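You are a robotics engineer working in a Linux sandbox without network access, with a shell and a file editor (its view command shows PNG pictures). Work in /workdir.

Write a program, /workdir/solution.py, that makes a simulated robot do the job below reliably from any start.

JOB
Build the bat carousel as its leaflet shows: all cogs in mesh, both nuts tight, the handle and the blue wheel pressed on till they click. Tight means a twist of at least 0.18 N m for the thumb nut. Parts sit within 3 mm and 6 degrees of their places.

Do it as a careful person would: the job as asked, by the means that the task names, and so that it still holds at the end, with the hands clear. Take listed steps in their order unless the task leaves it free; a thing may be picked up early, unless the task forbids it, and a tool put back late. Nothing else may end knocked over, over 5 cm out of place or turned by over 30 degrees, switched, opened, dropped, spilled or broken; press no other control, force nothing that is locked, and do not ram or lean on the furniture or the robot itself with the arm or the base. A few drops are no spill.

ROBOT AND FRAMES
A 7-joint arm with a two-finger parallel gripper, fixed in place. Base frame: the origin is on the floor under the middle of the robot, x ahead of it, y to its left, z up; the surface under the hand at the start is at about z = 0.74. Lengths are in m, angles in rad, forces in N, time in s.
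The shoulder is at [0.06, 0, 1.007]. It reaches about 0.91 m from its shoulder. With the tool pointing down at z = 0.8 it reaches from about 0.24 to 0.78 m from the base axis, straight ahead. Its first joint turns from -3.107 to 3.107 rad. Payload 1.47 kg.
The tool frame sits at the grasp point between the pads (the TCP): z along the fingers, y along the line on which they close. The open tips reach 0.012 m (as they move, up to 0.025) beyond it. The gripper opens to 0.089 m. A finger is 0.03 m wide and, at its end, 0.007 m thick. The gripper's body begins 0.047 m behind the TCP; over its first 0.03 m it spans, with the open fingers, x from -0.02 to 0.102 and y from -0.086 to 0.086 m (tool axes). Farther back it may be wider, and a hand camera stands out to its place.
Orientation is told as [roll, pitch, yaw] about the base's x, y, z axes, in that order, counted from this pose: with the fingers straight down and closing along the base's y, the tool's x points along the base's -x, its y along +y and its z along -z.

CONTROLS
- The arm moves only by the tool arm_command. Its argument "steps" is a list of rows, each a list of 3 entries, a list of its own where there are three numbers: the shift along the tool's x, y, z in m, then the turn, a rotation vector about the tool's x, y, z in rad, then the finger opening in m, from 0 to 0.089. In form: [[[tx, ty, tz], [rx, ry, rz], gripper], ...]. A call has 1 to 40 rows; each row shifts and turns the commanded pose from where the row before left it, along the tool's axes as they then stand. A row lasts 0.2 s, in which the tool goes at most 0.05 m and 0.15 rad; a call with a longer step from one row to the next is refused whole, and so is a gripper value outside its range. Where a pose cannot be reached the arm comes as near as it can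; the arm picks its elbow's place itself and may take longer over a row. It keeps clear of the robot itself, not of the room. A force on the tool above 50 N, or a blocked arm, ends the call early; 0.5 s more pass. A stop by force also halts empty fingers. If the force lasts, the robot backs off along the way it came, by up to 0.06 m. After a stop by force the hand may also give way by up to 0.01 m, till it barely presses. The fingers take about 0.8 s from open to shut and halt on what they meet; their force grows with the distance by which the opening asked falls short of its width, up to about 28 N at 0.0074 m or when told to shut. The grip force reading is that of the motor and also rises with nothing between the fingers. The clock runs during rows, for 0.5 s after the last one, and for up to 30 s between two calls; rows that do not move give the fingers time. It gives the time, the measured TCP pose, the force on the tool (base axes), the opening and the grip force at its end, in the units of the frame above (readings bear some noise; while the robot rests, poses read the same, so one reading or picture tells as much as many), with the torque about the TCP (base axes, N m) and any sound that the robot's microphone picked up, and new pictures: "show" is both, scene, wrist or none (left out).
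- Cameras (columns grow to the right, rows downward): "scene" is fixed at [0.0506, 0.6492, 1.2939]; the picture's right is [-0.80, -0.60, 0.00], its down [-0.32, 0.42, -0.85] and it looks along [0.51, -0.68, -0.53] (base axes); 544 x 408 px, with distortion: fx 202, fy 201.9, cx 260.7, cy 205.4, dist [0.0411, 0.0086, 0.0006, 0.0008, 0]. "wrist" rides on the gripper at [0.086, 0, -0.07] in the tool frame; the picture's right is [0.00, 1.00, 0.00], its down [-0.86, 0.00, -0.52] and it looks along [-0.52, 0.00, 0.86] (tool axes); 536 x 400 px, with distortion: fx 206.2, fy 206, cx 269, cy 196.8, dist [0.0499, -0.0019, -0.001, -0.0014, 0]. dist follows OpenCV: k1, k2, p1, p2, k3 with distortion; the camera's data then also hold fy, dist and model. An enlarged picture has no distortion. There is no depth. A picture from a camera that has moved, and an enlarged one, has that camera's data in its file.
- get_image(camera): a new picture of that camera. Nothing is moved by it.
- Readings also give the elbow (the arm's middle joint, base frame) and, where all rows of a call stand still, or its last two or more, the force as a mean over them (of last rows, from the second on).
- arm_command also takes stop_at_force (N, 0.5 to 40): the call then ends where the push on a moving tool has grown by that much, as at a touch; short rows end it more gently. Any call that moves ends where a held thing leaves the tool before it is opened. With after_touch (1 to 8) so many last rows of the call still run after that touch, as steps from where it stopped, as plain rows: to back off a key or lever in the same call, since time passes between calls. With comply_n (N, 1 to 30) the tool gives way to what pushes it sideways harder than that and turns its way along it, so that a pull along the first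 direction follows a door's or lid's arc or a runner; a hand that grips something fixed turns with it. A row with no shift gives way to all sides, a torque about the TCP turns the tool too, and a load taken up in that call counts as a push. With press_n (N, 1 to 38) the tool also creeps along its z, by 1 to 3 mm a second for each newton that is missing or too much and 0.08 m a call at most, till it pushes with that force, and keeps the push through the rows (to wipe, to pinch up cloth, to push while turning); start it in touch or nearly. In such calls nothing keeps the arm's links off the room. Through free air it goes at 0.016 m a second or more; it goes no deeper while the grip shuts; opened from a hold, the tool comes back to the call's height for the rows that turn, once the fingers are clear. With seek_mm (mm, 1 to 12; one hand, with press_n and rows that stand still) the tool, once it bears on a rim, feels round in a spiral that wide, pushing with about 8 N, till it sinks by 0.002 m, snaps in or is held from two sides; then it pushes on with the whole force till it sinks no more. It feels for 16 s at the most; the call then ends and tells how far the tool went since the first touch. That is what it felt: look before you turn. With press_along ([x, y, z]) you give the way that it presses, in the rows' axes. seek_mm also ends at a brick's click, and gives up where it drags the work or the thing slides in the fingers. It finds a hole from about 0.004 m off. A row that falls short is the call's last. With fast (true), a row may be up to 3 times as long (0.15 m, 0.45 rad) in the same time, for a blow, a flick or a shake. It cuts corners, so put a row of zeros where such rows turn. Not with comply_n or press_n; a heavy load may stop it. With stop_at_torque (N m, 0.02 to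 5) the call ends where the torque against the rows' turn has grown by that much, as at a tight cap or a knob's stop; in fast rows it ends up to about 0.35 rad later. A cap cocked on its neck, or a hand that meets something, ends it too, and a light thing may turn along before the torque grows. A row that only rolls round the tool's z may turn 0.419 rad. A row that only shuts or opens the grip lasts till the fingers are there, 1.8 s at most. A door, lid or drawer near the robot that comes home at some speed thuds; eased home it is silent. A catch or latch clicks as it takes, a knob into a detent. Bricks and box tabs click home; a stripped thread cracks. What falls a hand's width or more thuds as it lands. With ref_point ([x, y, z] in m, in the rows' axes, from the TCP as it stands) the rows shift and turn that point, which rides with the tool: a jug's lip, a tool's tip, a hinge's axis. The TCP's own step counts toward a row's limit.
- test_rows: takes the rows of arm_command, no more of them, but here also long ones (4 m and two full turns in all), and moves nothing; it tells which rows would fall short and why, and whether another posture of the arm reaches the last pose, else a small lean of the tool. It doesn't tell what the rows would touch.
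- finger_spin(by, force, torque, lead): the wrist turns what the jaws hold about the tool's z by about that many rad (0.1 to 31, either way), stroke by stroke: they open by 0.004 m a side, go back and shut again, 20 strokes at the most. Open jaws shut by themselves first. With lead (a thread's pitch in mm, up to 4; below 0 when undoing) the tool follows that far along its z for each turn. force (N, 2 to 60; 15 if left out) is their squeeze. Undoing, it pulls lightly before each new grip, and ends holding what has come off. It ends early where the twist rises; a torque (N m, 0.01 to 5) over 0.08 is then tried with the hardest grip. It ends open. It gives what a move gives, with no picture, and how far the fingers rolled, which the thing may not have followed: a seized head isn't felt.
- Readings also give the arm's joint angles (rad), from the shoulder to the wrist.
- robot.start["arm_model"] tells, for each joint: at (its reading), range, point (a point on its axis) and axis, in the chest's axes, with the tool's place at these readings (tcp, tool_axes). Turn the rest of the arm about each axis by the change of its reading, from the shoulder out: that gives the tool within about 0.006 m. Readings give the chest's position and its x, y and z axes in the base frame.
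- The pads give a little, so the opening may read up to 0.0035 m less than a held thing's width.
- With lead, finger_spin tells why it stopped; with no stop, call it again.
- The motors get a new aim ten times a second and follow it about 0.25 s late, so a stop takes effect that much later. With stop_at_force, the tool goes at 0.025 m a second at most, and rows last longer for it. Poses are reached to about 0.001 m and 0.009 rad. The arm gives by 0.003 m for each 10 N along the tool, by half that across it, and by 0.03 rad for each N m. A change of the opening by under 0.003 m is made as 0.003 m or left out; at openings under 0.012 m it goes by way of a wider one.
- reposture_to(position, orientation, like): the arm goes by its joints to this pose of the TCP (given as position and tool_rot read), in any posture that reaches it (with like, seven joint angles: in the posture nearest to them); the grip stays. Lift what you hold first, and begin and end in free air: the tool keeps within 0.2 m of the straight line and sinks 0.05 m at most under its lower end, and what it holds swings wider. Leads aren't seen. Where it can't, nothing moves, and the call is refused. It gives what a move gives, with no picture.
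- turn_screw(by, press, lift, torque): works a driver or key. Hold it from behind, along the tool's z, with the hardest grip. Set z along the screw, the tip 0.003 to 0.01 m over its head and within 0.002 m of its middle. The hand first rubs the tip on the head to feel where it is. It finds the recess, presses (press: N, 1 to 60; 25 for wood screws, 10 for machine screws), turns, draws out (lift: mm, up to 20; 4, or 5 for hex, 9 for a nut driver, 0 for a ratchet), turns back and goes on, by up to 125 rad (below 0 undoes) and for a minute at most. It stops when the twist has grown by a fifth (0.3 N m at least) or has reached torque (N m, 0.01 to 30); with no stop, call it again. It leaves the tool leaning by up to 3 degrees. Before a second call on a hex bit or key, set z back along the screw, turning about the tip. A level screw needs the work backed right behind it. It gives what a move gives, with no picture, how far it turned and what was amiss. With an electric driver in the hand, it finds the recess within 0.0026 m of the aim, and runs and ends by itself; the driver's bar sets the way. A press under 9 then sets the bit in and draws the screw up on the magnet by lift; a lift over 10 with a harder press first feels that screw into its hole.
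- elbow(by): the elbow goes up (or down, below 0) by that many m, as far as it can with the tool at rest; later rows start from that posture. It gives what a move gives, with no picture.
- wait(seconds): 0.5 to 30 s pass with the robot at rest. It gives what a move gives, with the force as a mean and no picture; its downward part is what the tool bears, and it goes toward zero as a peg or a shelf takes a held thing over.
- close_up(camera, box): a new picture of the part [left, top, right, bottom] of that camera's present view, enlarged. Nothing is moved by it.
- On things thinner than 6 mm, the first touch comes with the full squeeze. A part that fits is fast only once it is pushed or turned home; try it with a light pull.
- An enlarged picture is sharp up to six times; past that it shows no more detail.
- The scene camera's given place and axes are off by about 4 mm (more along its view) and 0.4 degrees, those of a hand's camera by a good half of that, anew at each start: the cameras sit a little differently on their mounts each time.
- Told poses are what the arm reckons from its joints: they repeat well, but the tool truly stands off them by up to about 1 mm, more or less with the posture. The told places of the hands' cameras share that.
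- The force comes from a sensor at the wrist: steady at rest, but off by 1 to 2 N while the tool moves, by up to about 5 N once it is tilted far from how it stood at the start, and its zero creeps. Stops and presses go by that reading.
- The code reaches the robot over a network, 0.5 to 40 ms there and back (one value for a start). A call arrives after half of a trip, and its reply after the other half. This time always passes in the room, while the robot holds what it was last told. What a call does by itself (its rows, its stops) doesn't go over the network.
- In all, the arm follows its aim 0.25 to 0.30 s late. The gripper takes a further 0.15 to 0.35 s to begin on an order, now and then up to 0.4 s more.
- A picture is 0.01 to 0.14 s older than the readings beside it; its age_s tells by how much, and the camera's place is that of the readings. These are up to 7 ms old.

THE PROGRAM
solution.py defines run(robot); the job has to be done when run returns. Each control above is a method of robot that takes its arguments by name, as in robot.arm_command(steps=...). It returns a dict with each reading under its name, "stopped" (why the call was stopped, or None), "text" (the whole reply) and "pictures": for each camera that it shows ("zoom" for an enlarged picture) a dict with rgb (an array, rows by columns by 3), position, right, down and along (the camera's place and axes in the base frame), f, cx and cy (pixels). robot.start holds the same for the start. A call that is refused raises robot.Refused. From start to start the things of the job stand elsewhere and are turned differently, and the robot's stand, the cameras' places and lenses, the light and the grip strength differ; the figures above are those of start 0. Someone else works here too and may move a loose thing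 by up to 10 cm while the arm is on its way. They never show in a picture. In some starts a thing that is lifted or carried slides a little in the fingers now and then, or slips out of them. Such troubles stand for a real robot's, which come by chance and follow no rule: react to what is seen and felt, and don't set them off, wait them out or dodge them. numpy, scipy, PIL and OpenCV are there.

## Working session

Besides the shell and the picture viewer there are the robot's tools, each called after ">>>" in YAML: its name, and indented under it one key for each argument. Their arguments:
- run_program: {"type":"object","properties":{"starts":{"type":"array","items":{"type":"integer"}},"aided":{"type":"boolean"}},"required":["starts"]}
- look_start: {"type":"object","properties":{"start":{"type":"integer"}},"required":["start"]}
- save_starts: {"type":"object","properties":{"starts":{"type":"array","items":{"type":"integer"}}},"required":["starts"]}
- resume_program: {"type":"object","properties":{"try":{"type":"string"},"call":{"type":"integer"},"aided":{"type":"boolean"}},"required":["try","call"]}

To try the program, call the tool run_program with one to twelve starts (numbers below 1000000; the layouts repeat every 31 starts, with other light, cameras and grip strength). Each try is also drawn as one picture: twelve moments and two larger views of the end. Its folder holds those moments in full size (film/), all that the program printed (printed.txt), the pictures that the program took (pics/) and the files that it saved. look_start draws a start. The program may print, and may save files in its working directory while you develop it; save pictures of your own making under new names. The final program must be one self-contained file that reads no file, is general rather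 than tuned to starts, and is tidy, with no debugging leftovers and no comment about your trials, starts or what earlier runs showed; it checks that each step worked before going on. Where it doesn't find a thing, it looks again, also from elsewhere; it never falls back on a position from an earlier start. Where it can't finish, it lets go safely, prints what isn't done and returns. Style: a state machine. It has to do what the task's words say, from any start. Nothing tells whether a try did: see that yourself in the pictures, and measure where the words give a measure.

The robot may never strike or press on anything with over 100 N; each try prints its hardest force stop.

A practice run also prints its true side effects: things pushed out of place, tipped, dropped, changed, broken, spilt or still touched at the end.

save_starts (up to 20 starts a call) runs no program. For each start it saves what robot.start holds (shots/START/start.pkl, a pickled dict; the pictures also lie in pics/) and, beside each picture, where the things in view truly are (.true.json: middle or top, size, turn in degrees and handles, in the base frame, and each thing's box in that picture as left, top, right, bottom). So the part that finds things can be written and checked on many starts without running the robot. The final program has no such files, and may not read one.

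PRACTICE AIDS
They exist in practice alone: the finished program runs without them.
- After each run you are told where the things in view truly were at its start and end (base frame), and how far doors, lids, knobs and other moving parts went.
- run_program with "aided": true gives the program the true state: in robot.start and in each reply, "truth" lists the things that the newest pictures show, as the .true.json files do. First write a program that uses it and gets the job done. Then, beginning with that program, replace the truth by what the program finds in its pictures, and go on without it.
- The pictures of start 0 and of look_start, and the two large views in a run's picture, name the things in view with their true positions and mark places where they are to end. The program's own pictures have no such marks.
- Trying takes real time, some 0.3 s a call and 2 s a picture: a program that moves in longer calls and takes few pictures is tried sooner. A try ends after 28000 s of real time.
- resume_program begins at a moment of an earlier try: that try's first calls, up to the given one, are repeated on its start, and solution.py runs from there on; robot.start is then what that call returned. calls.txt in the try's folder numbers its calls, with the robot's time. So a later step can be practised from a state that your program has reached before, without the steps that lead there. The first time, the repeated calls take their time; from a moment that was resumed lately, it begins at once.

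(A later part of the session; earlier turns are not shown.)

>>> run_program:
  starts: [224,225,226,227,228,229,230,231,232,233,234,253]
  aided: false

```text
start 224: the program ran to its end; ended at 1272 s after 468 calls; force stops 0; side effects: none; picture: runs/039_start224/film.png
truly, at the start (base frame, m): orange cog middle [0.78, 0.267, 0.777], turned -94.0 degrees; white cog middle [0.39, -0.052, 0.751], turned 57.0 degrees; green cog middle [0.463, 0.311, 0.757], turned 121.0 degrees; purple cog middle [0.735, -0.03, 0.779], turned 36.0 degrees; spacer pillar middle [0.6, 0.264, 0.761], turned -41.0 degrees; spacer pillar middle [0.727, -0.126, 0.761], turned -155.0 degrees; bridge bar middle [0.668, -0.03, 0.763], turned -90.0 degrees; flying bat middle [0.693, -0.19, 0.772], turned -90.0 degrees; flying bat middle [0.693, -0.256, 0.772], turned -90.0 degrees; thumb nut middle [0.318, -0.27, 0.747], turned -38.0 degrees; thumb nut middle [0.413, -0.131, 0.747], turned -162.0 degrees; winding handle middle [0.595, -0.188, 0.757], turned -102.0 degrees; bat wheel middle [0.598, -0.31, 0.768], turned -90.0 degrees; carousel plinth middle [0.543, -0.03, 0.782], turned -90.0 degrees; bat carousel board middle [0.618, -0.03, 0.75], turned -90.0 degrees
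truly, at the end (base frame, m): orange cog middle [0.543, 0.028, 0.802], turned 180.0 degrees; white cog middle [0.543, -0.011, 0.783], turned 35.0 degrees; green cog middle [0.543, -0.048, 0.783], turned 95.0 degrees; purple cog middle [0.543, -0.088, 0.802], turned 39.0 degrees; bridge bar middle [0.543, -0.03, 0.8], turned -90.0 degrees; flying bat middle [0.551, -0.068, 0.871], turned -21.0 degrees; flying bat middle [0.557, -0.104, 0.871], turned 40.0 degrees; flying bat middle [0.521, -0.091, 0.871], turned -81.0 degrees; thumb nut middle [0.543, 0.075, 0.811], turned 14.0 degrees; thumb nut middle [0.543, -0.135, 0.811], turned -166.0 degrees; winding handle middle [0.533, 0.028, 0.837], turned -1.0 degrees; bat wheel middle [0.543, -0.088, 0.841], turned -141.0 degrees; carousel plinth middle [0.543, -0.03, 0.782], turned -90.0 degrees; bat carousel board middle [0.618, -0.03, 0.75], turned -90.0 degrees; bat carousel leaflet middle [0.89, -0.023, 0.873], turned -88.0 degrees
The carousel is built.

start 225: the program ran to its end; ended at 1253 s after 448 calls; force stops 0; side effects: none; picture: runs/039_start225/film.png
truly, at the start (base frame, m): orange cog middle [0.673, 0.332, 0.779], turned 11.0 degrees; white cog middle [0.48, -0.066, 0.751], turned 88.0 degrees; green cog middle [0.403, 0.32, 0.751], turned -136.0 degrees; purple cog middle [0.676, 0.191, 0.779], turned 146.0 degrees; spacer pillar middle [0.816, 0.309, 0.761], turned -121.0 degrees; spacer pillar middle [0.683, -0.097, 0.761], turned 6.0 degrees; bridge bar middle [0.718, 0.02, 0.763], turned -90.0 degrees; flying bat middle [0.743, -0.14, 0.772], turned -90.0 degrees; flying bat middle [0.743, -0.206, 0.772], turned -90.0 degrees; flying bat middle [0.743,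 -0.272, 0.772], turned -90.0 degrees; thumb nut middle [0.382, 0.001, 0.747], turned -179.0 degrees; thumb nut middle [0.539, -0.253, 0.756], turned -123.0 degrees; winding handle middle [0.761, -0.045, 0.757], turned -67.0 degrees; bat wheel middle [0.648, -0.26, 0.768], turned -90.0 degrees; carousel plinth middle [0.593, 0.02, 0.782], turned -90.0 degrees; bat carousel board middle [0.668, 0.02, 0.75], turned -90.0 degrees
truly, at the end (base frame, m): orange cog middle [0.593, 0.078, 0.802], turned -1.0 degrees; white cog middle [0.593, 0.038, 0.783], turned 73.0 degrees; green cog middle [0.593, 0.002, 0.783], turned 92.0 degrees; purple cog middle [0.593, -0.037, 0.802], turned 131.0 degrees; bridge bar middle [0.593, 0.02, 0.8], turned -90.0 degrees; flying bat middle [0.6, -0.017, 0.871], turned -19.0 degrees; flying bat middle [0.608, -0.053, 0.871], turned 41.0 degrees; flying bat middle [0.573, -0.042, 0.871], turned -79.0 degrees; thumb nut middle [0.593, 0.125, 0.811], turned -164.0 degrees; thumb nut middle [0.593, -0.085, 0.811], turned -138.0 degrees; winding handle middle [0.583, 0.078, 0.837], turned -1.0 degrees; bat wheel middle [0.593, -0.037, 0.841], turned -139.0 degrees; carousel plinth middle [0.593, 0.02, 0.782], turned -90.0 degrees; bat carousel board middle [0.668, 0.02, 0.75], turned -90.0 degrees; bat carousel leaflet middle [0.942, -0.007, 0.873], turned -91.0 degrees
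The carousel is built.

start 226: the program ran to its end; ended at 1263 s after 469 calls; force stops 0; side effects: none; picture: runs/039_start226/film.png
truly, at the start (base frame, m): orange cog middle [0.73, 0.282, 0.779], turned -160.0 degrees; white cog middle [0.398, -0.038, 0.751], turned -71.0 degrees; green cog middle [0.453, 0.282, 0.756], turned 171.0 degrees; purple cog middle [0.709, 0.143, 0.779], turned 155.0 degrees; spacer pillar middle [0.586, 0.231, 0.761], turned -100.0 degrees; spacer pillar middle [0.75, 0.004, 0.761], turned 164.0 degrees; bridge bar middle [0.668, -0.03, 0.763], turned -90.0 degrees; flying bat middle [0.693, -0.19, 0.772], turned -90.0 degrees; flying bat middle [0.693, -0.256, 0.772], turned -90.0 degrees; flying bat middle [0.693, -0.322, 0.772], turned -90.0 degrees; thumb nut middle [0.424, -0.154, 0.747], turned 65.0 degrees; thumb nut middle [0.521, -0.205, 0.756], turned 67.0 degrees; winding handle middle [0.75, -0.165, 0.757], turned -124.0 degrees; bat wheel middle [0.749, -0.358, 0.768], turned -53.0 degrees; tea towel middle [0.548, -0.503, 0.76], its own corners [[0.541, -0.636, 0.741], [0.607, -0.521, 0.742], [0.491, -0.398, 0.741], [0.52, -0.588, 0.759]], 23% lying open
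truly, at the end (base frame, m): orange cog middle [0.543, 0.027, 0.802], turned 178.0 degrees; white cog middle [0.542, -0.012, 0.783], turned -39.0 degrees; green cog middle [0.543, -0.049, 0.783], turned 98.0 degrees; purple cog middle [0.543, -0.088, 0.802], turned 123.0 degrees; bridge bar middle [0.544, -0.03, 0.8], turned -90.0 degrees; flying bat middle [0.553, -0.069, 0.871], turned -26.0 degrees; flying bat middle [0.555, -0.106, 0.871], turned 34.0 degrees; flying bat middle [0.522, -0.09, 0.871], turned -88.0 degrees; thumb nut middle [0.543, -0.135, 0.811], turned 41.0 degrees; thumb nut middle [0.543, 0.075, 0.811], turned 136.0 degrees; winding handle middle [0.533, 0.028, 0.837], turned -2.0 degrees; bat wheel middle [0.543, -0.088, 0.841], turned -147.0 degrees; carousel plinth middle [0.543, -0.03, 0.782], turned -90.0 degrees; bat carousel board middle [0.618, -0.03, 0.75], turned -90.0 degrees; bat carousel leaflet middle [0.896, -0.036, 0.873], turned -91.0 degrees
put_on: stopped in row 5: the held thing left the tool; the commanded pose is now the measured one
The carousel is built.

start 227: the program ran to its end; ended at 1250 s after 455 calls; force stops 0; side effects: none; picture: runs/039_start227/film.png
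truly, at the start (base frame, m): orange cog middle [0.752, 0.291, 0.779], turned 140.0 degrees; white cog middle [0.426, 0.064, 0.751], turned -167.0 degrees; green cog middle [0.489, 0.252, 0.76], turned 35.0 degrees; purple cog middle [0.608, 0.16, 0.779], turned -21.0 degrees; spacer pillar middle [0.631, 0.276, 0.761], turned -69.0 degrees; spacer pillar middle [0.764, 0.055, 0.761], turned 114.0 degrees; bridge bar middle [0.668, -0.03, 0.763], turned -90.0 degrees; flying bat middle [0.693, -0.19, 0.772], turned -90.0 degrees; flying bat middle [0.693, -0.256, 0.772], turned -90.0 degrees; flying bat middle [0.693, -0.322, 0.772], turned -90.0 degrees; thumb nut middle [0.39, -0.062, 0.747], turned -63.0 degrees; thumb nut middle [0.487, -0.329, 0.756], turned 79.0 degrees; winding handle middle [0.726, -0.112, 0.757], turned 131.0 degrees; bat wheel middle [0.595, -0.286, 0.768], turned 101.0 degrees; carousel plinth middle [0.543, -0.03, 0.782], turned -90.0 degrees; bat carousel board middle [0.618, -0.03, 0.75], turned -90.0 degrees
truly, at the end (base frame, m): orange cog middle [0.543, 0.028, 0.802], turned 95.0 degrees; white cog middle [0.542, -0.012, 0.783], turned 131.0 degrees; green cog middle [0.543, -0.048, 0.783], turned 28.0 degrees; purple cog middle [0.543, -0.087, 0.802], turned -66.0 degrees; spacer pillar middle [0.543, -0.135, 0.783], turned -112.0 degrees; bridge bar middle [0.543, -0.029, 0.8], turned -90.0 degrees; flying bat middle [0.545, -0.066, 0.871], turned -6.0 degrees; flying bat middle [0.523, -0.096, 0.871], turned -65.0 degrees; flying bat middle [0.56, -0.1, 0.871], turned 55.0 degrees; thumb nut middle [0.543, -0.135, 0.811], turned -83.0 degrees; thumb nut middle [0.542, 0.075, 0.811], turned 133.0 degrees; winding handle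 middle [0.542, 0.038, 0.837], turned -85.0 degrees; bat wheel middle [0.543, -0.087, 0.841], turned 114.0 degrees; carousel plinth middle [0.543, -0.03, 0.782], turned -90.0 degrees; bat carousel board middle [0.618, -0.03, 0.75], turned -90.0 degrees; bat carousel leaflet middle [0.893, -0.089, 0.873], turned -91.0 degrees
truly, parts that move: door lever turns from 0 (shut) to 40 (open) degrees: -0 at the start, -0 to -0 on the way, -0 at the end
The carousel is built.

start 228: the program ran to its end; ended at 1241 s after 448 calls; force stops 0; side effects: none; picture: runs/039_start228/film.png
truly, at the start (base frame, m): orange cog middle [0.597, 0.417, 0.776], turned -163.0 degrees; white cog middle [0.34, 0.127, 0.751], turned 125.0 degrees; green cog middle [0.475, 0.345, 0.76], turned -179.0 degrees; purple cog middle [0.722, 0.028, 0.779], turned -140.0 degrees; spacer pillar middle [0.637, 0.335, 0.761], turned -173.0 degrees; spacer pillar middle [0.766, 0.281, 0.761], turned 3.0 degrees; bridge bar middle [0.668, 0.07, 0.763], turned -90.0 degrees; flying bat middle [0.693, -0.09, 0.772], turned -90.0 degrees; flying bat middle [0.693, -0.156, 0.772], turned -90.0 degrees; flying bat middle [0.693, -0.222, 0.772], turned -90.0 degrees; thumb nut middle [0.46, -0.243, 0.751], turned -139.0 degrees; thumb nut middle [0.44, -0.063, 0.747], turned 41.0 degrees; winding handle middle [0.597, -0.083, 0.757], turned -142.0 degrees; bat wheel middle [0.761, -0.247, 0.768], turned -150.0 degrees; carousel plinth middle [0.543, 0.07, 0.782], turned -90.0 degrees
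truly, at the end (base frame, m): orange cog middle [0.543, 0.127, 0.802], turned 179.0 degrees; white cog middle [0.543, 0.088, 0.783], turned 145.0 degrees; green cog middle [0.543, 0.052, 0.783], turned 142.0 degrees; purple cog middle [0.543, 0.012, 0.802], turned -134.0 degrees; spacer pillar middle [0.543, -0.035, 0.783], turned 129.0 degrees; bridge bar middle [0.543, 0.07, 0.8], turned -90.0 degrees; flying bat middle [0.548, 0.033, 0.871], turned -13.0 degrees; flying bat middle [0.559, -0.003, 0.871], turned 47.0 degrees; flying bat middle [0.523, 0.006, 0.871], turned -73.0 degrees; thumb nut middle [0.543, 0.174, 0.811], turned -168.0 degrees; thumb nut middle [0.543, -0.036, 0.811], turned 27.0 degrees; winding handle middle [0.533, 0.127, 0.837], turned 0.0 degrees; bat wheel middle [0.543, 0.012, 0.841], turned -134.0 degrees; carousel plinth middle [0.543, 0.069, 0.782], turned -90.0 degrees; bat carousel board middle [0.618, 0.07, 0.75], turned -90.0 degrees; bat carousel leaflet middle [0.888, 0.07, 0.873], turned -90.0 degrees
The carousel is built.

start 229: the program ran to its end; ended at 1269 s after 474 calls; force stops 0; side effects: none; picture: runs/039_start229/film.png
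truly, at the start (base frame, m): orange cog middle [0.616, 0.332, 0.779], turned 11.0 degrees; white cog middle [0.437, 0.11, 0.751], turned -17.0 degrees; green cog middle [0.528, 0.42, 0.756], turned -2.0 degrees; purple cog middle [0.653, 0.259, 0.779], turned 64.0 degrees; spacer pillar middle [0.75, 0.361, 0.761], turned 81.0 degrees; spacer pillar middle [0.625, -0.046, 0.761], turned 70.0 degrees; bridge bar middle [0.668, 0.07, 0.763], turned -90.0 degrees; flying bat middle [0.693, -0.09, 0.772], turned -90.0 degrees; flying bat middle [0.693, -0.222, 0.772], turned -90.0 degrees; thumb nut middle [0.476, -0.145, 0.756], turned 167.0 degrees; thumb nut middle [0.487, -0.208, 0.756], turned -2.0 degrees; winding handle middle [0.737, -0.094, 0.757], turned 118.0 degrees; bat wheel middle [0.74, -0.222, 0.768], turned 3.0 degrees; carousel plinth middle [0.543, 0.07, 0.782], turned -90.0 degrees; bat carousel board middle [0.618, 0.07, 0.75], turned -90.0 degrees
truly, at the end (base frame, m): orange cog middle [0.544, 0.128, 0.802], turned -2.0 degrees; white cog middle [0.544, 0.088, 0.783], turned -71.0 degrees; green cog middle [0.543, 0.052, 0.783], turned -116.0 degrees; purple cog middle [0.543, 0.012, 0.802], turned 44.0 degrees; bridge bar middle [0.543, 0.07, 0.8], turned -90.0 degrees; flying bat middle [0.536, -0.009, 0.871], turned -16.0 degrees; flying bat middle [0.529, 0.028, 0.871], turned 45.0 degrees; flying bat middle [0.564, 0.017, 0.871], turned -76.0 degrees; thumb nut middle [0.543, -0.035, 0.811], turned 176.0 degrees; thumb nut middle [0.544, 0.175, 0.811], turned 12.0 degrees; winding handle middle [0.544, 0.138, 0.837], turned -92.0 degrees; bat wheel middle [0.543, 0.012, 0.841], turned 44.0 degrees; carousel plinth middle [0.543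, 0.07, 0.782], turned -90.0 degrees; bat carousel board middle [0.618, 0.07, 0.75], turned -90.0 degrees; bat carousel leaflet middle [0.892, 0.084, 0.873], turned -92.0 degrees
put_on: the spacer sits badly in the fingers
The carousel is built.

start 230: the program ran to its end; ended at 1267 s after 448 calls; force stops 0; side effects: none; picture: runs/039_start230/film.png
truly, at the start (base frame, m): orange cog middle [0.729, 0.294, 0.779], turned -162.0 degrees; white cog middle [0.389, -0.03, 0.751], turned -147.0 degrees; green cog middle [0.585, 0.35, 0.751], turned -146.0 degrees; purple cog middle [0.737, -0.032, 0.779], turned -52.0 degrees; spacer pillar middle [0.669, 0.26, 0.761], turned -114.0 degrees; spacer pillar middle [0.741, 0.183, 0.761], turned -92.0 degrees; bridge bar middle [0.668, -0.03, 0.763], turned -90.0 degrees; flying bat middle [0.693, -0.19, 0.772], turned -90.0 degrees; flying bat middle [0.693, -0.256, 0.772], turned -90.0 degrees; flying bat middle [0.693, -0.322, 0.772], turned -90.0 degrees; thumb nut middle [0.53, -0.309, 0.756], turned -179.0 degrees; thumb nut middle [0.331, -0.158, 0.747], turned -114.0 degrees; winding handle middle [0.593, -0.22, 0.764], turned -90.0 degrees; bat wheel middle [0.754, -0.338, 0.768], turned -43.0 degrees; carousel plinth middle [0.543, -0.03, 0.782], turned -90.0 degrees; bat carousel board middle [0.618, -0.03, 0.75], turned -90.0 degrees
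truly, at the end (base frame, m): orange cog middle [0.544, 0.027, 0.802], turned 178.0 degrees; white cog middle [0.543, -0.012, 0.783], turned -180.0 degrees; green cog middle [0.544, -0.048, 0.783], turned 92.0 degrees; purple cog middle [0.543, -0.087, 0.802], turned -47.0 degrees; spacer pillar middle [0.544, 0.075, 0.783], turned -49.0 degrees; bridge bar middle [0.543, -0.03, 0.8], turned -90.0 degrees; flying bat middle [0.55, -0.067, 0.871], turned -17.0 degrees; flying bat middle [0.558, -0.103, 0.871], turned 43.0 degrees; flying bat middle [0.522, -0.092, 0.871], turned -77.0 degrees; thumb nut middle [0.544, 0.075, 0.811], turned -138.0 degrees; thumb nut middle [0.543, -0.135, 0.811], turned -137.0 degrees; winding handle middle [0.544, 0.037, 0.837], turned -92.0 degrees; bat wheel middle [0.543, -0.087, 0.841], turned -137.0 degrees; carousel plinth middle [0.543, -0.03, 0.782], turned -90.0 degrees; bat carousel board middle [0.618, -0.03, 0.75], turned -90.0 degrees; bat carousel leaflet middle [0.898, -0.057, 0.873], turned -89.0 degrees
The carousel is built.

start 231: the program ran to its end; ended at 1294 s after 482 calls; force stops 0; side effects: none; picture: runs/039_start231/film.png
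truly, at the start (base frame, m): orange cog middle [0.752, 0.254, 0.779], turned 137.0 degrees; white cog middle [0.351, -0.032, 0.751], turned 33.0 degrees; green cog middle [0.472, 0.311, 0.757], turned -146.0 degrees; purple cog middle [0.719, 0.16, 0.779], turned 102.0 degrees; spacer pillar middle [0.631, 0.28, 0.761], turned 94.0 degrees; spacer pillar middle [0.754, -0.071, 0.761], turned -95.0 degrees; bridge bar middle [0.668, -0.03, 0.763], turned -90.0 degrees; flying bat middle [0.693, -0.19, 0.772], turned -90.0 degrees; flying bat middle [0.693, -0.256, 0.772], turned -90.0 degrees; flying bat middle [0.693, -0.322, 0.772], turned -90.0 degrees; thumb nut middle [0.421, -0.101, 0.747], turned 84.0 degrees; thumb nut middle [0.444, 0.007, 0.747], turned 62.0 degrees; winding handle middle [0.712, -0.101, 0.757], turned 104.0 degrees; bat wheel middle [0.574, -0.306, 0.768], turned 110.0 degrees; carousel plinth middle [0.543, -0.03, 0.782], turned -90.0 degrees; bat carousel board middle [0.618, -0.03, 0.75], turned -90.0 degrees
truly, at the end (base frame, m): orange cog middle [0.544, 0.028, 0.802], turned 90.0 degrees; white cog middle [0.544, -0.011, 0.783], turned -72.0 degrees; green cog middle [0.544, -0.048, 0.783], turned 90.0 degrees; purple cog middle [0.544, -0.087, 0.802], turned 74.0 degrees; spacer pillar middle [0.544, -0.134, 0.783], turned 39.0 degrees; bridge bar middle [0.544, -0.029, 0.8], turned -90.0 degrees; flying bat middle [0.549, -0.108, 0.871], turned 15.0 degrees; flying bat middle [0.559, -0.072, 0.871], turned -46.0 degrees; flying bat middle [0.523, -0.081, 0.871], turned 74.0 degrees; thumb nut middle [0.544, 0.075, 0.811], turned 66.0 degrees; thumb nut middle [0.544, -0.135, 0.811], turned 37.0 degrees; winding handle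 middle [0.534, 0.028, 0.837], turned 0.0 degrees; bat wheel middle [0.544, -0.087, 0.841], turned 74.0 degrees; carousel plinth middle [0.544, -0.03, 0.782], turned -90.0 degrees; bat carousel board middle [0.618, -0.03, 0.75], turned -90.0 degrees; bat carousel leaflet middle [0.893, -0.054, 0.873], turned -89.0 degrees
put_on: stopped in row 5: the held thing left the tool; the commanded pose is now the measured one
The carousel is built.

start 232: the program ran to its end; ended at 1287 s after 472 calls; force stops 0; side effects: none; picture: runs/039_start232/film.png
truly, at the start (base frame, m): orange cog middle [0.595, 0.3, 0.779], turned -45.0 degrees; white cog middle [0.417, 0.181, 0.751], turned 19.0 degrees; green cog middle [0.358, 0.382, 0.751], turned 151.0 degrees; purple cog middle [0.738, 0.195, 0.779], turned -162.0 degrees; spacer pillar middle [0.707, 0.359, 0.761], turned 27.0 degrees; spacer pillar middle [0.623, 0.145, 0.761], turned 145.0 degrees; bridge bar middle [0.668, 0.07, 0.763], turned -90.0 degrees; flying bat middle [0.693, -0.09, 0.772], turned -90.0 degrees; flying bat middle [0.693, -0.156, 0.772], turned -90.0 degrees; flying bat middle [0.693, -0.222, 0.772], turned -90.0 degrees; thumb nut middle [0.411, 0.093, 0.747], turned -25.0 degrees; thumb nut middle [0.504, -0.137, 0.756], turned 84.0 degrees; winding handle middle [0.75, -0.014, 0.757], turned 151.0 degrees; bat wheel middle [0.634, -0.204, 0.768], turned -70.0 degrees; carousel plinth middle [0.543, 0.07, 0.782], turned -90.0 degrees; bat carousel board middle [0.618, 0.07, 0.75], turned -90.0 degrees
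truly, at the end (base frame, m): orange cog middle [0.544, 0.128, 0.802], turned -89.0 degrees; white cog middle [0.543, 0.089, 0.783], turned -44.0 degrees; green cog middle [0.544, 0.052, 0.783], turned 101.0 degrees; purple cog middle [0.544, 0.013, 0.802], turned 179.0 degrees; spacer pillar middle [0.544, 0.176, 0.783], turned 62.0 degrees; bridge bar middle [0.544, 0.071, 0.8], turned -90.0 degrees; flying bat middle [0.533, 0.032, 0.871], turned 29.0 degrees; flying bat middle [0.531, -0.006, 0.871], turned -31.0 degrees; flying bat middle [0.565, 0.012, 0.871], turned 89.0 degrees; thumb nut middle [0.544, -0.035, 0.811], turned -63.0 degrees; thumb nut middle [0.544, 0.175, 0.811], turned 110.0 degrees; winding handle middle [0.544, 0.138, 0.837], turned -89.0 degrees; bat wheel middle [0.544, 0.013, 0.841], turned -91.0 degrees; carousel plinth middle [0.544, 0.07, 0.782], turned -90.0 degrees; bat carousel board middle [0.618, 0.07, 0.75], turned -90.0 degrees; bat carousel leaflet middle [0.9, 0.009, 0.873], turned -91.0 degrees
The carousel is built.

start 233: the program ran to its end; ended at 1446 s after 564 calls; force stops 0; side effects: none; picture: runs/039_start233/film.png
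truly, at the start (base frame, m): orange cog middle [0.612, 0.376, 0.779], turned 105.0 degrees; white cog middle [0.4, 0.104, 0.751], turned 129.0 degrees; green cog middle [0.525, 0.417, 0.756], turned 118.0 degrees; purple cog middle [0.746, 0.229, 0.779], turned 151.0 degrees; spacer pillar middle [0.721, 0.333, 0.761], turned -89.0 degrees; spacer pillar middle [0.755, 0.13, 0.761], turned 151.0 degrees; bridge bar middle [0.668, 0.07, 0.763], turned -90.0 degrees; flying bat middle [0.693, -0.09, 0.772], turned -90.0 degrees; flying bat middle [0.693, -0.156, 0.772], turned -90.0 degrees; flying bat middle [0.693, -0.222, 0.772], turned -90.0 degrees; thumb nut middle [0.554, -0.103, 0.756], turned 151.0 degrees; thumb nut middle [0.388, 0.029, 0.747], turned -133.0 degrees; winding handle middle [0.747, -0.032, 0.757], turned -27.0 degrees; bat wheel middle [0.76, -0.253, 0.768], turned -137.0 degrees; carousel plinth middle [0.543, 0.07, 0.782], turned -90.0 degrees; bat carousel board middle [0.618, 0.07, 0.75], turned -90.0 degrees
truly, at the end (base frame, m): orange cog middle [0.544, 0.127, 0.802], turned 89.0 degrees; white cog middle [0.544, 0.087, 0.783], turned 144.0 degrees; green cog middle [0.544, 0.051, 0.783], turned 64.0 degrees; purple cog middle [0.544, 0.011, 0.802], turned 134.0 degrees; spacer pillar middle [0.544, 0.173, 0.783], turned -62.0 degrees; bridge bar middle [0.543, 0.069, 0.8], turned -90.0 degrees; flying bat middle [0.55, 0.032, 0.871], turned -16.0 degrees; flying bat middle [0.522, 0.006, 0.871], turned -76.0 degrees; flying bat middle [0.559, -0.004, 0.871], turned 44.0 degrees; thumb nut middle [0.544, 0.174, 0.811], turned -172.0 degrees; thumb nut middle [0.544, -0.036, 0.811], turned -154.0 degrees; winding handle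 middle [0.534, 0.127, 0.837], turned 0.0 degrees; bat wheel middle [0.544, 0.011, 0.841], turned -136.0 degrees; carousel plinth middle [0.544, 0.069, 0.782], turned -90.0 degrees; bat carousel board middle [0.618, 0.07, 0.75], turned -90.0 degrees; bat carousel leaflet middle [0.895, 0.055, 0.873], turned -90.0 degrees
pick: the nut has slipped out
put_on: stopped in row 8: the held thing left the tool; the commanded pose is now the measured one
The carousel is built.

start 234: the program ran to its end; ended at 1226 s after 446 calls; force stops 0; side effects: none; picture: runs/039_start234/film.png
truly, at the start (base frame, m): orange cog middle [0.78, 0.277, 0.777], turned -28.0 degrees; white cog middle [0.424, 0.015, 0.751], turned 121.0 degrees; green cog middle [0.537, 0.288, 0.76], turned 100.0 degrees; purple cog middle [0.707, 0.134, 0.779], turned 91.0 degrees; spacer pillar middle [0.69, 0.25, 0.761], turned 31.0 degrees; spacer pillar middle [0.658, 0.183, 0.761], turned -95.0 degrees; bridge bar middle [0.668, -0.03, 0.763], turned -90.0 degrees; flying bat middle [0.693, -0.19, 0.772], turned -90.0 degrees; flying bat middle [0.693, -0.256, 0.772], turned -90.0 degrees; flying bat middle [0.693, -0.322, 0.772], turned -90.0 degrees; thumb nut middle [0.405, -0.075, 0.747], turned 13.0 degrees; thumb nut middle [0.473, -0.276, 0.756], turned -29.0 degrees; winding handle middle [0.731, 0.083, 0.757], turned -89.0 degrees; bat wheel middle [0.624, -0.308, 0.768], turned 75.0 degrees; carousel plinth middle [0.543, -0.03, 0.782], turned -90.0 degrees; bat carousel board middle [0.618, -0.03, 0.75], turned -90.0 degrees
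truly, at the end (base frame, m): orange cog middle [0.541, 0.028, 0.802], turned 1.0 degrees; white cog middle [0.541, -0.012, 0.783], turned 71.0 degrees; green cog middle [0.542, -0.048, 0.783], turned 68.0 degrees; purple cog middle [0.542, -0.087, 0.802], turned 68.0 degrees; bridge bar middle [0.542, -0.03, 0.8], turned -90.0 degrees; flying bat middle [0.545, -0.108, 0.871], turned 8.0 degrees; flying bat middle [0.559, -0.074, 0.871], turned -52.0 degrees; flying bat middle [0.522, -0.079, 0.871], turned 69.0 degrees; thumb nut middle [0.542, -0.135, 0.811], turned -6.0 degrees; thumb nut middle [0.541, 0.075, 0.811], turned 23.0 degrees; winding handle middle [0.541, 0.038, 0.837], turned -88.0 degrees; bat wheel middle [0.542, -0.087, 0.841], turned 68.0 degrees; carousel plinth middle [0.541, -0.03, 0.782], turned -90.0 degrees; bat carousel board middle [0.616, -0.029, 0.75], turned -90.0 degrees; bat carousel leaflet middle [0.892, -0.018, 0.873], turned -91.0 degrees
The carousel is built.

start 253: the program ran to its end; ended at 1289 s after 467 calls; force stops 0; side effects: none; picture: runs/039_start253/film.png
truly, at the start (base frame, m): orange cog middle [0.671, 0.285, 0.779], turned -29.0 degrees; white cog middle [0.559, 0.139, 0.76], turned -46.0 degrees; green cog middle [0.478, 0.344, 0.751], turned 156.0 degrees; purple cog middle [0.66, 0.17, 0.779], turned 34.0 degrees; spacer pillar middle [0.754, 0.217, 0.761], turned 146.0 degrees; spacer pillar middle [0.761, -0.063, 0.761], turned 19.0 degrees; bridge bar middle [0.668, -0.03, 0.763], turned -90.0 degrees; flying bat middle [0.693, -0.19, 0.772], turned -90.0 degrees; flying bat middle [0.693, -0.256, 0.772], turned -90.0 degrees; flying bat middle [0.693, -0.322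, 0.772], turned -90.0 degrees; thumb nut middle [0.424, -0.023, 0.747], turned 10.0 degrees; thumb nut middle [0.417, -0.115, 0.747], turned 124.0 degrees; winding handle middle [0.612, -0.196, 0.757], turned -91.0 degrees; bat wheel middle [0.624, -0.282, 0.768], turned -90.0 degrees; carousel plinth middle [0.543, -0.03, 0.782], turned -90.0 degrees; bat carousel board middle [0.618, -0.03, 0.75], turned -90.0 degrees
truly, at the end (base frame, m): orange cog middle [0.544, 0.027, 0.802], turned -91.0 degrees; white cog middle [0.543, -0.012, 0.783], turned -109.0 degrees; green cog middle [0.544, -0.048, 0.783], turned 44.0 degrees; purple cog middle [0.543, -0.088, 0.802], turned 6.0 degrees; bridge bar middle [0.543, -0.03, 0.8], turned -90.0 degrees; flying bat middle [0.546, -0.109, 0.871], turned 6.0 degrees; flying bat middle [0.561, -0.075, 0.871], turned -54.0 degrees; flying bat middle [0.524, -0.079, 0.871], turned 66.0 degrees; thumb nut middle [0.543, -0.135, 0.811], turned -7.0 degrees; thumb nut middle [0.543, 0.075, 0.811], turned 132.0 degrees; winding handle middle [0.533, 0.028, 0.837], turned -1.0 degrees; bat wheel middle [0.543, -0.088, 0.841], turned -174.0 degrees; carousel plinth middle [0.543, -0.03, 0.782], turned -90.0 degrees; bat carousel board middle [0.618, -0.03, 0.75], turned -90.0 degrees; bat carousel leaflet middle [0.898, 0.01, 0.873], turned -90.0 degrees
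The carousel is built.
```

View /workdir/runs/039_start233/film.png

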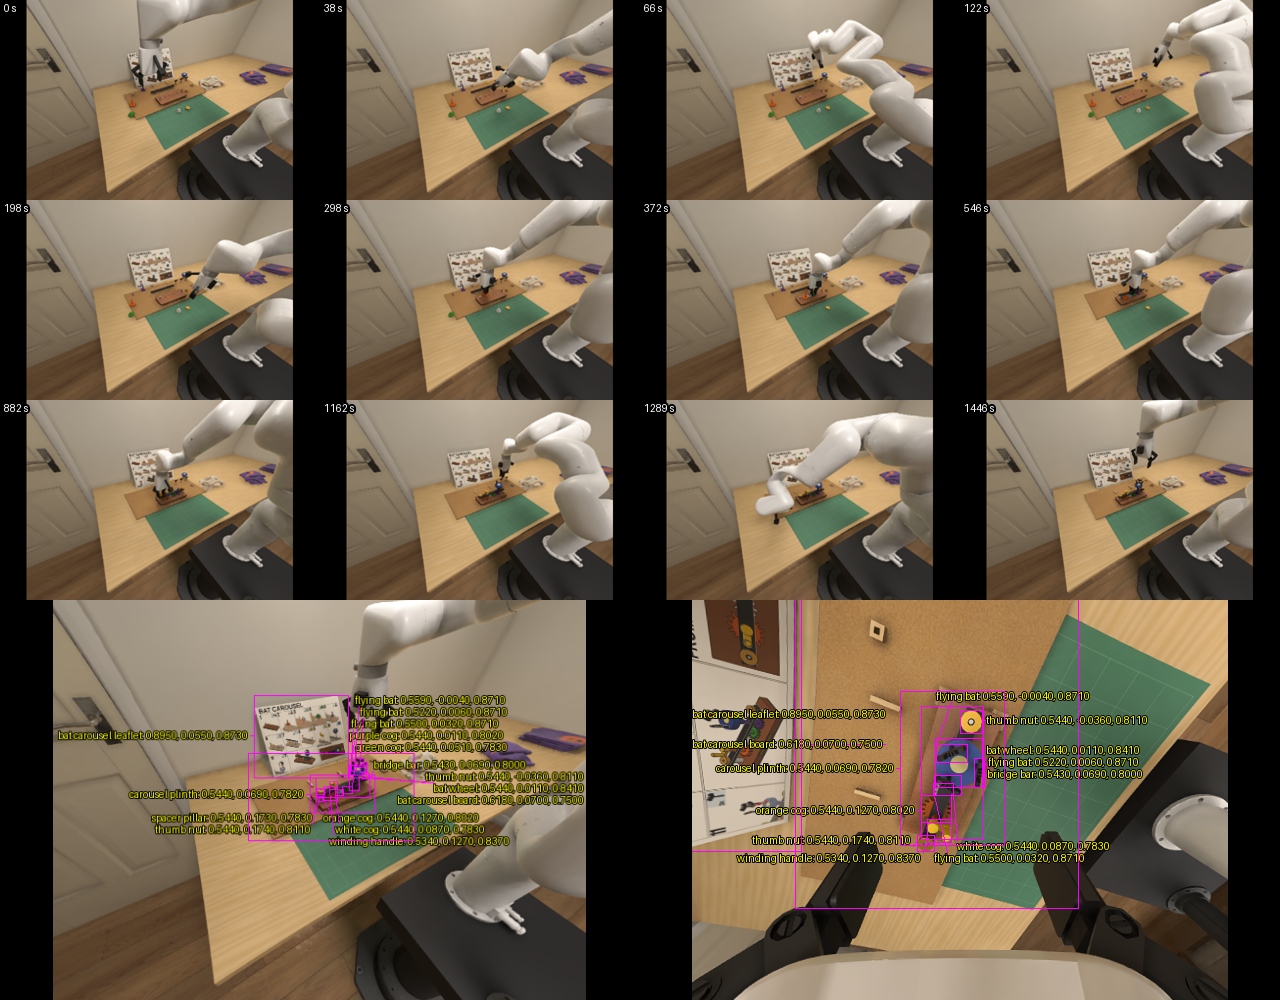

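```bash
cd /workdir && cmp solution.py runs/039_start253/solution.py && cmp solution.py final_v2.py && echo "same as tested"; grep -cE "note\(|open\(|pickle|truth|imwrite" solution.py
```

```text
same as tested
0
```

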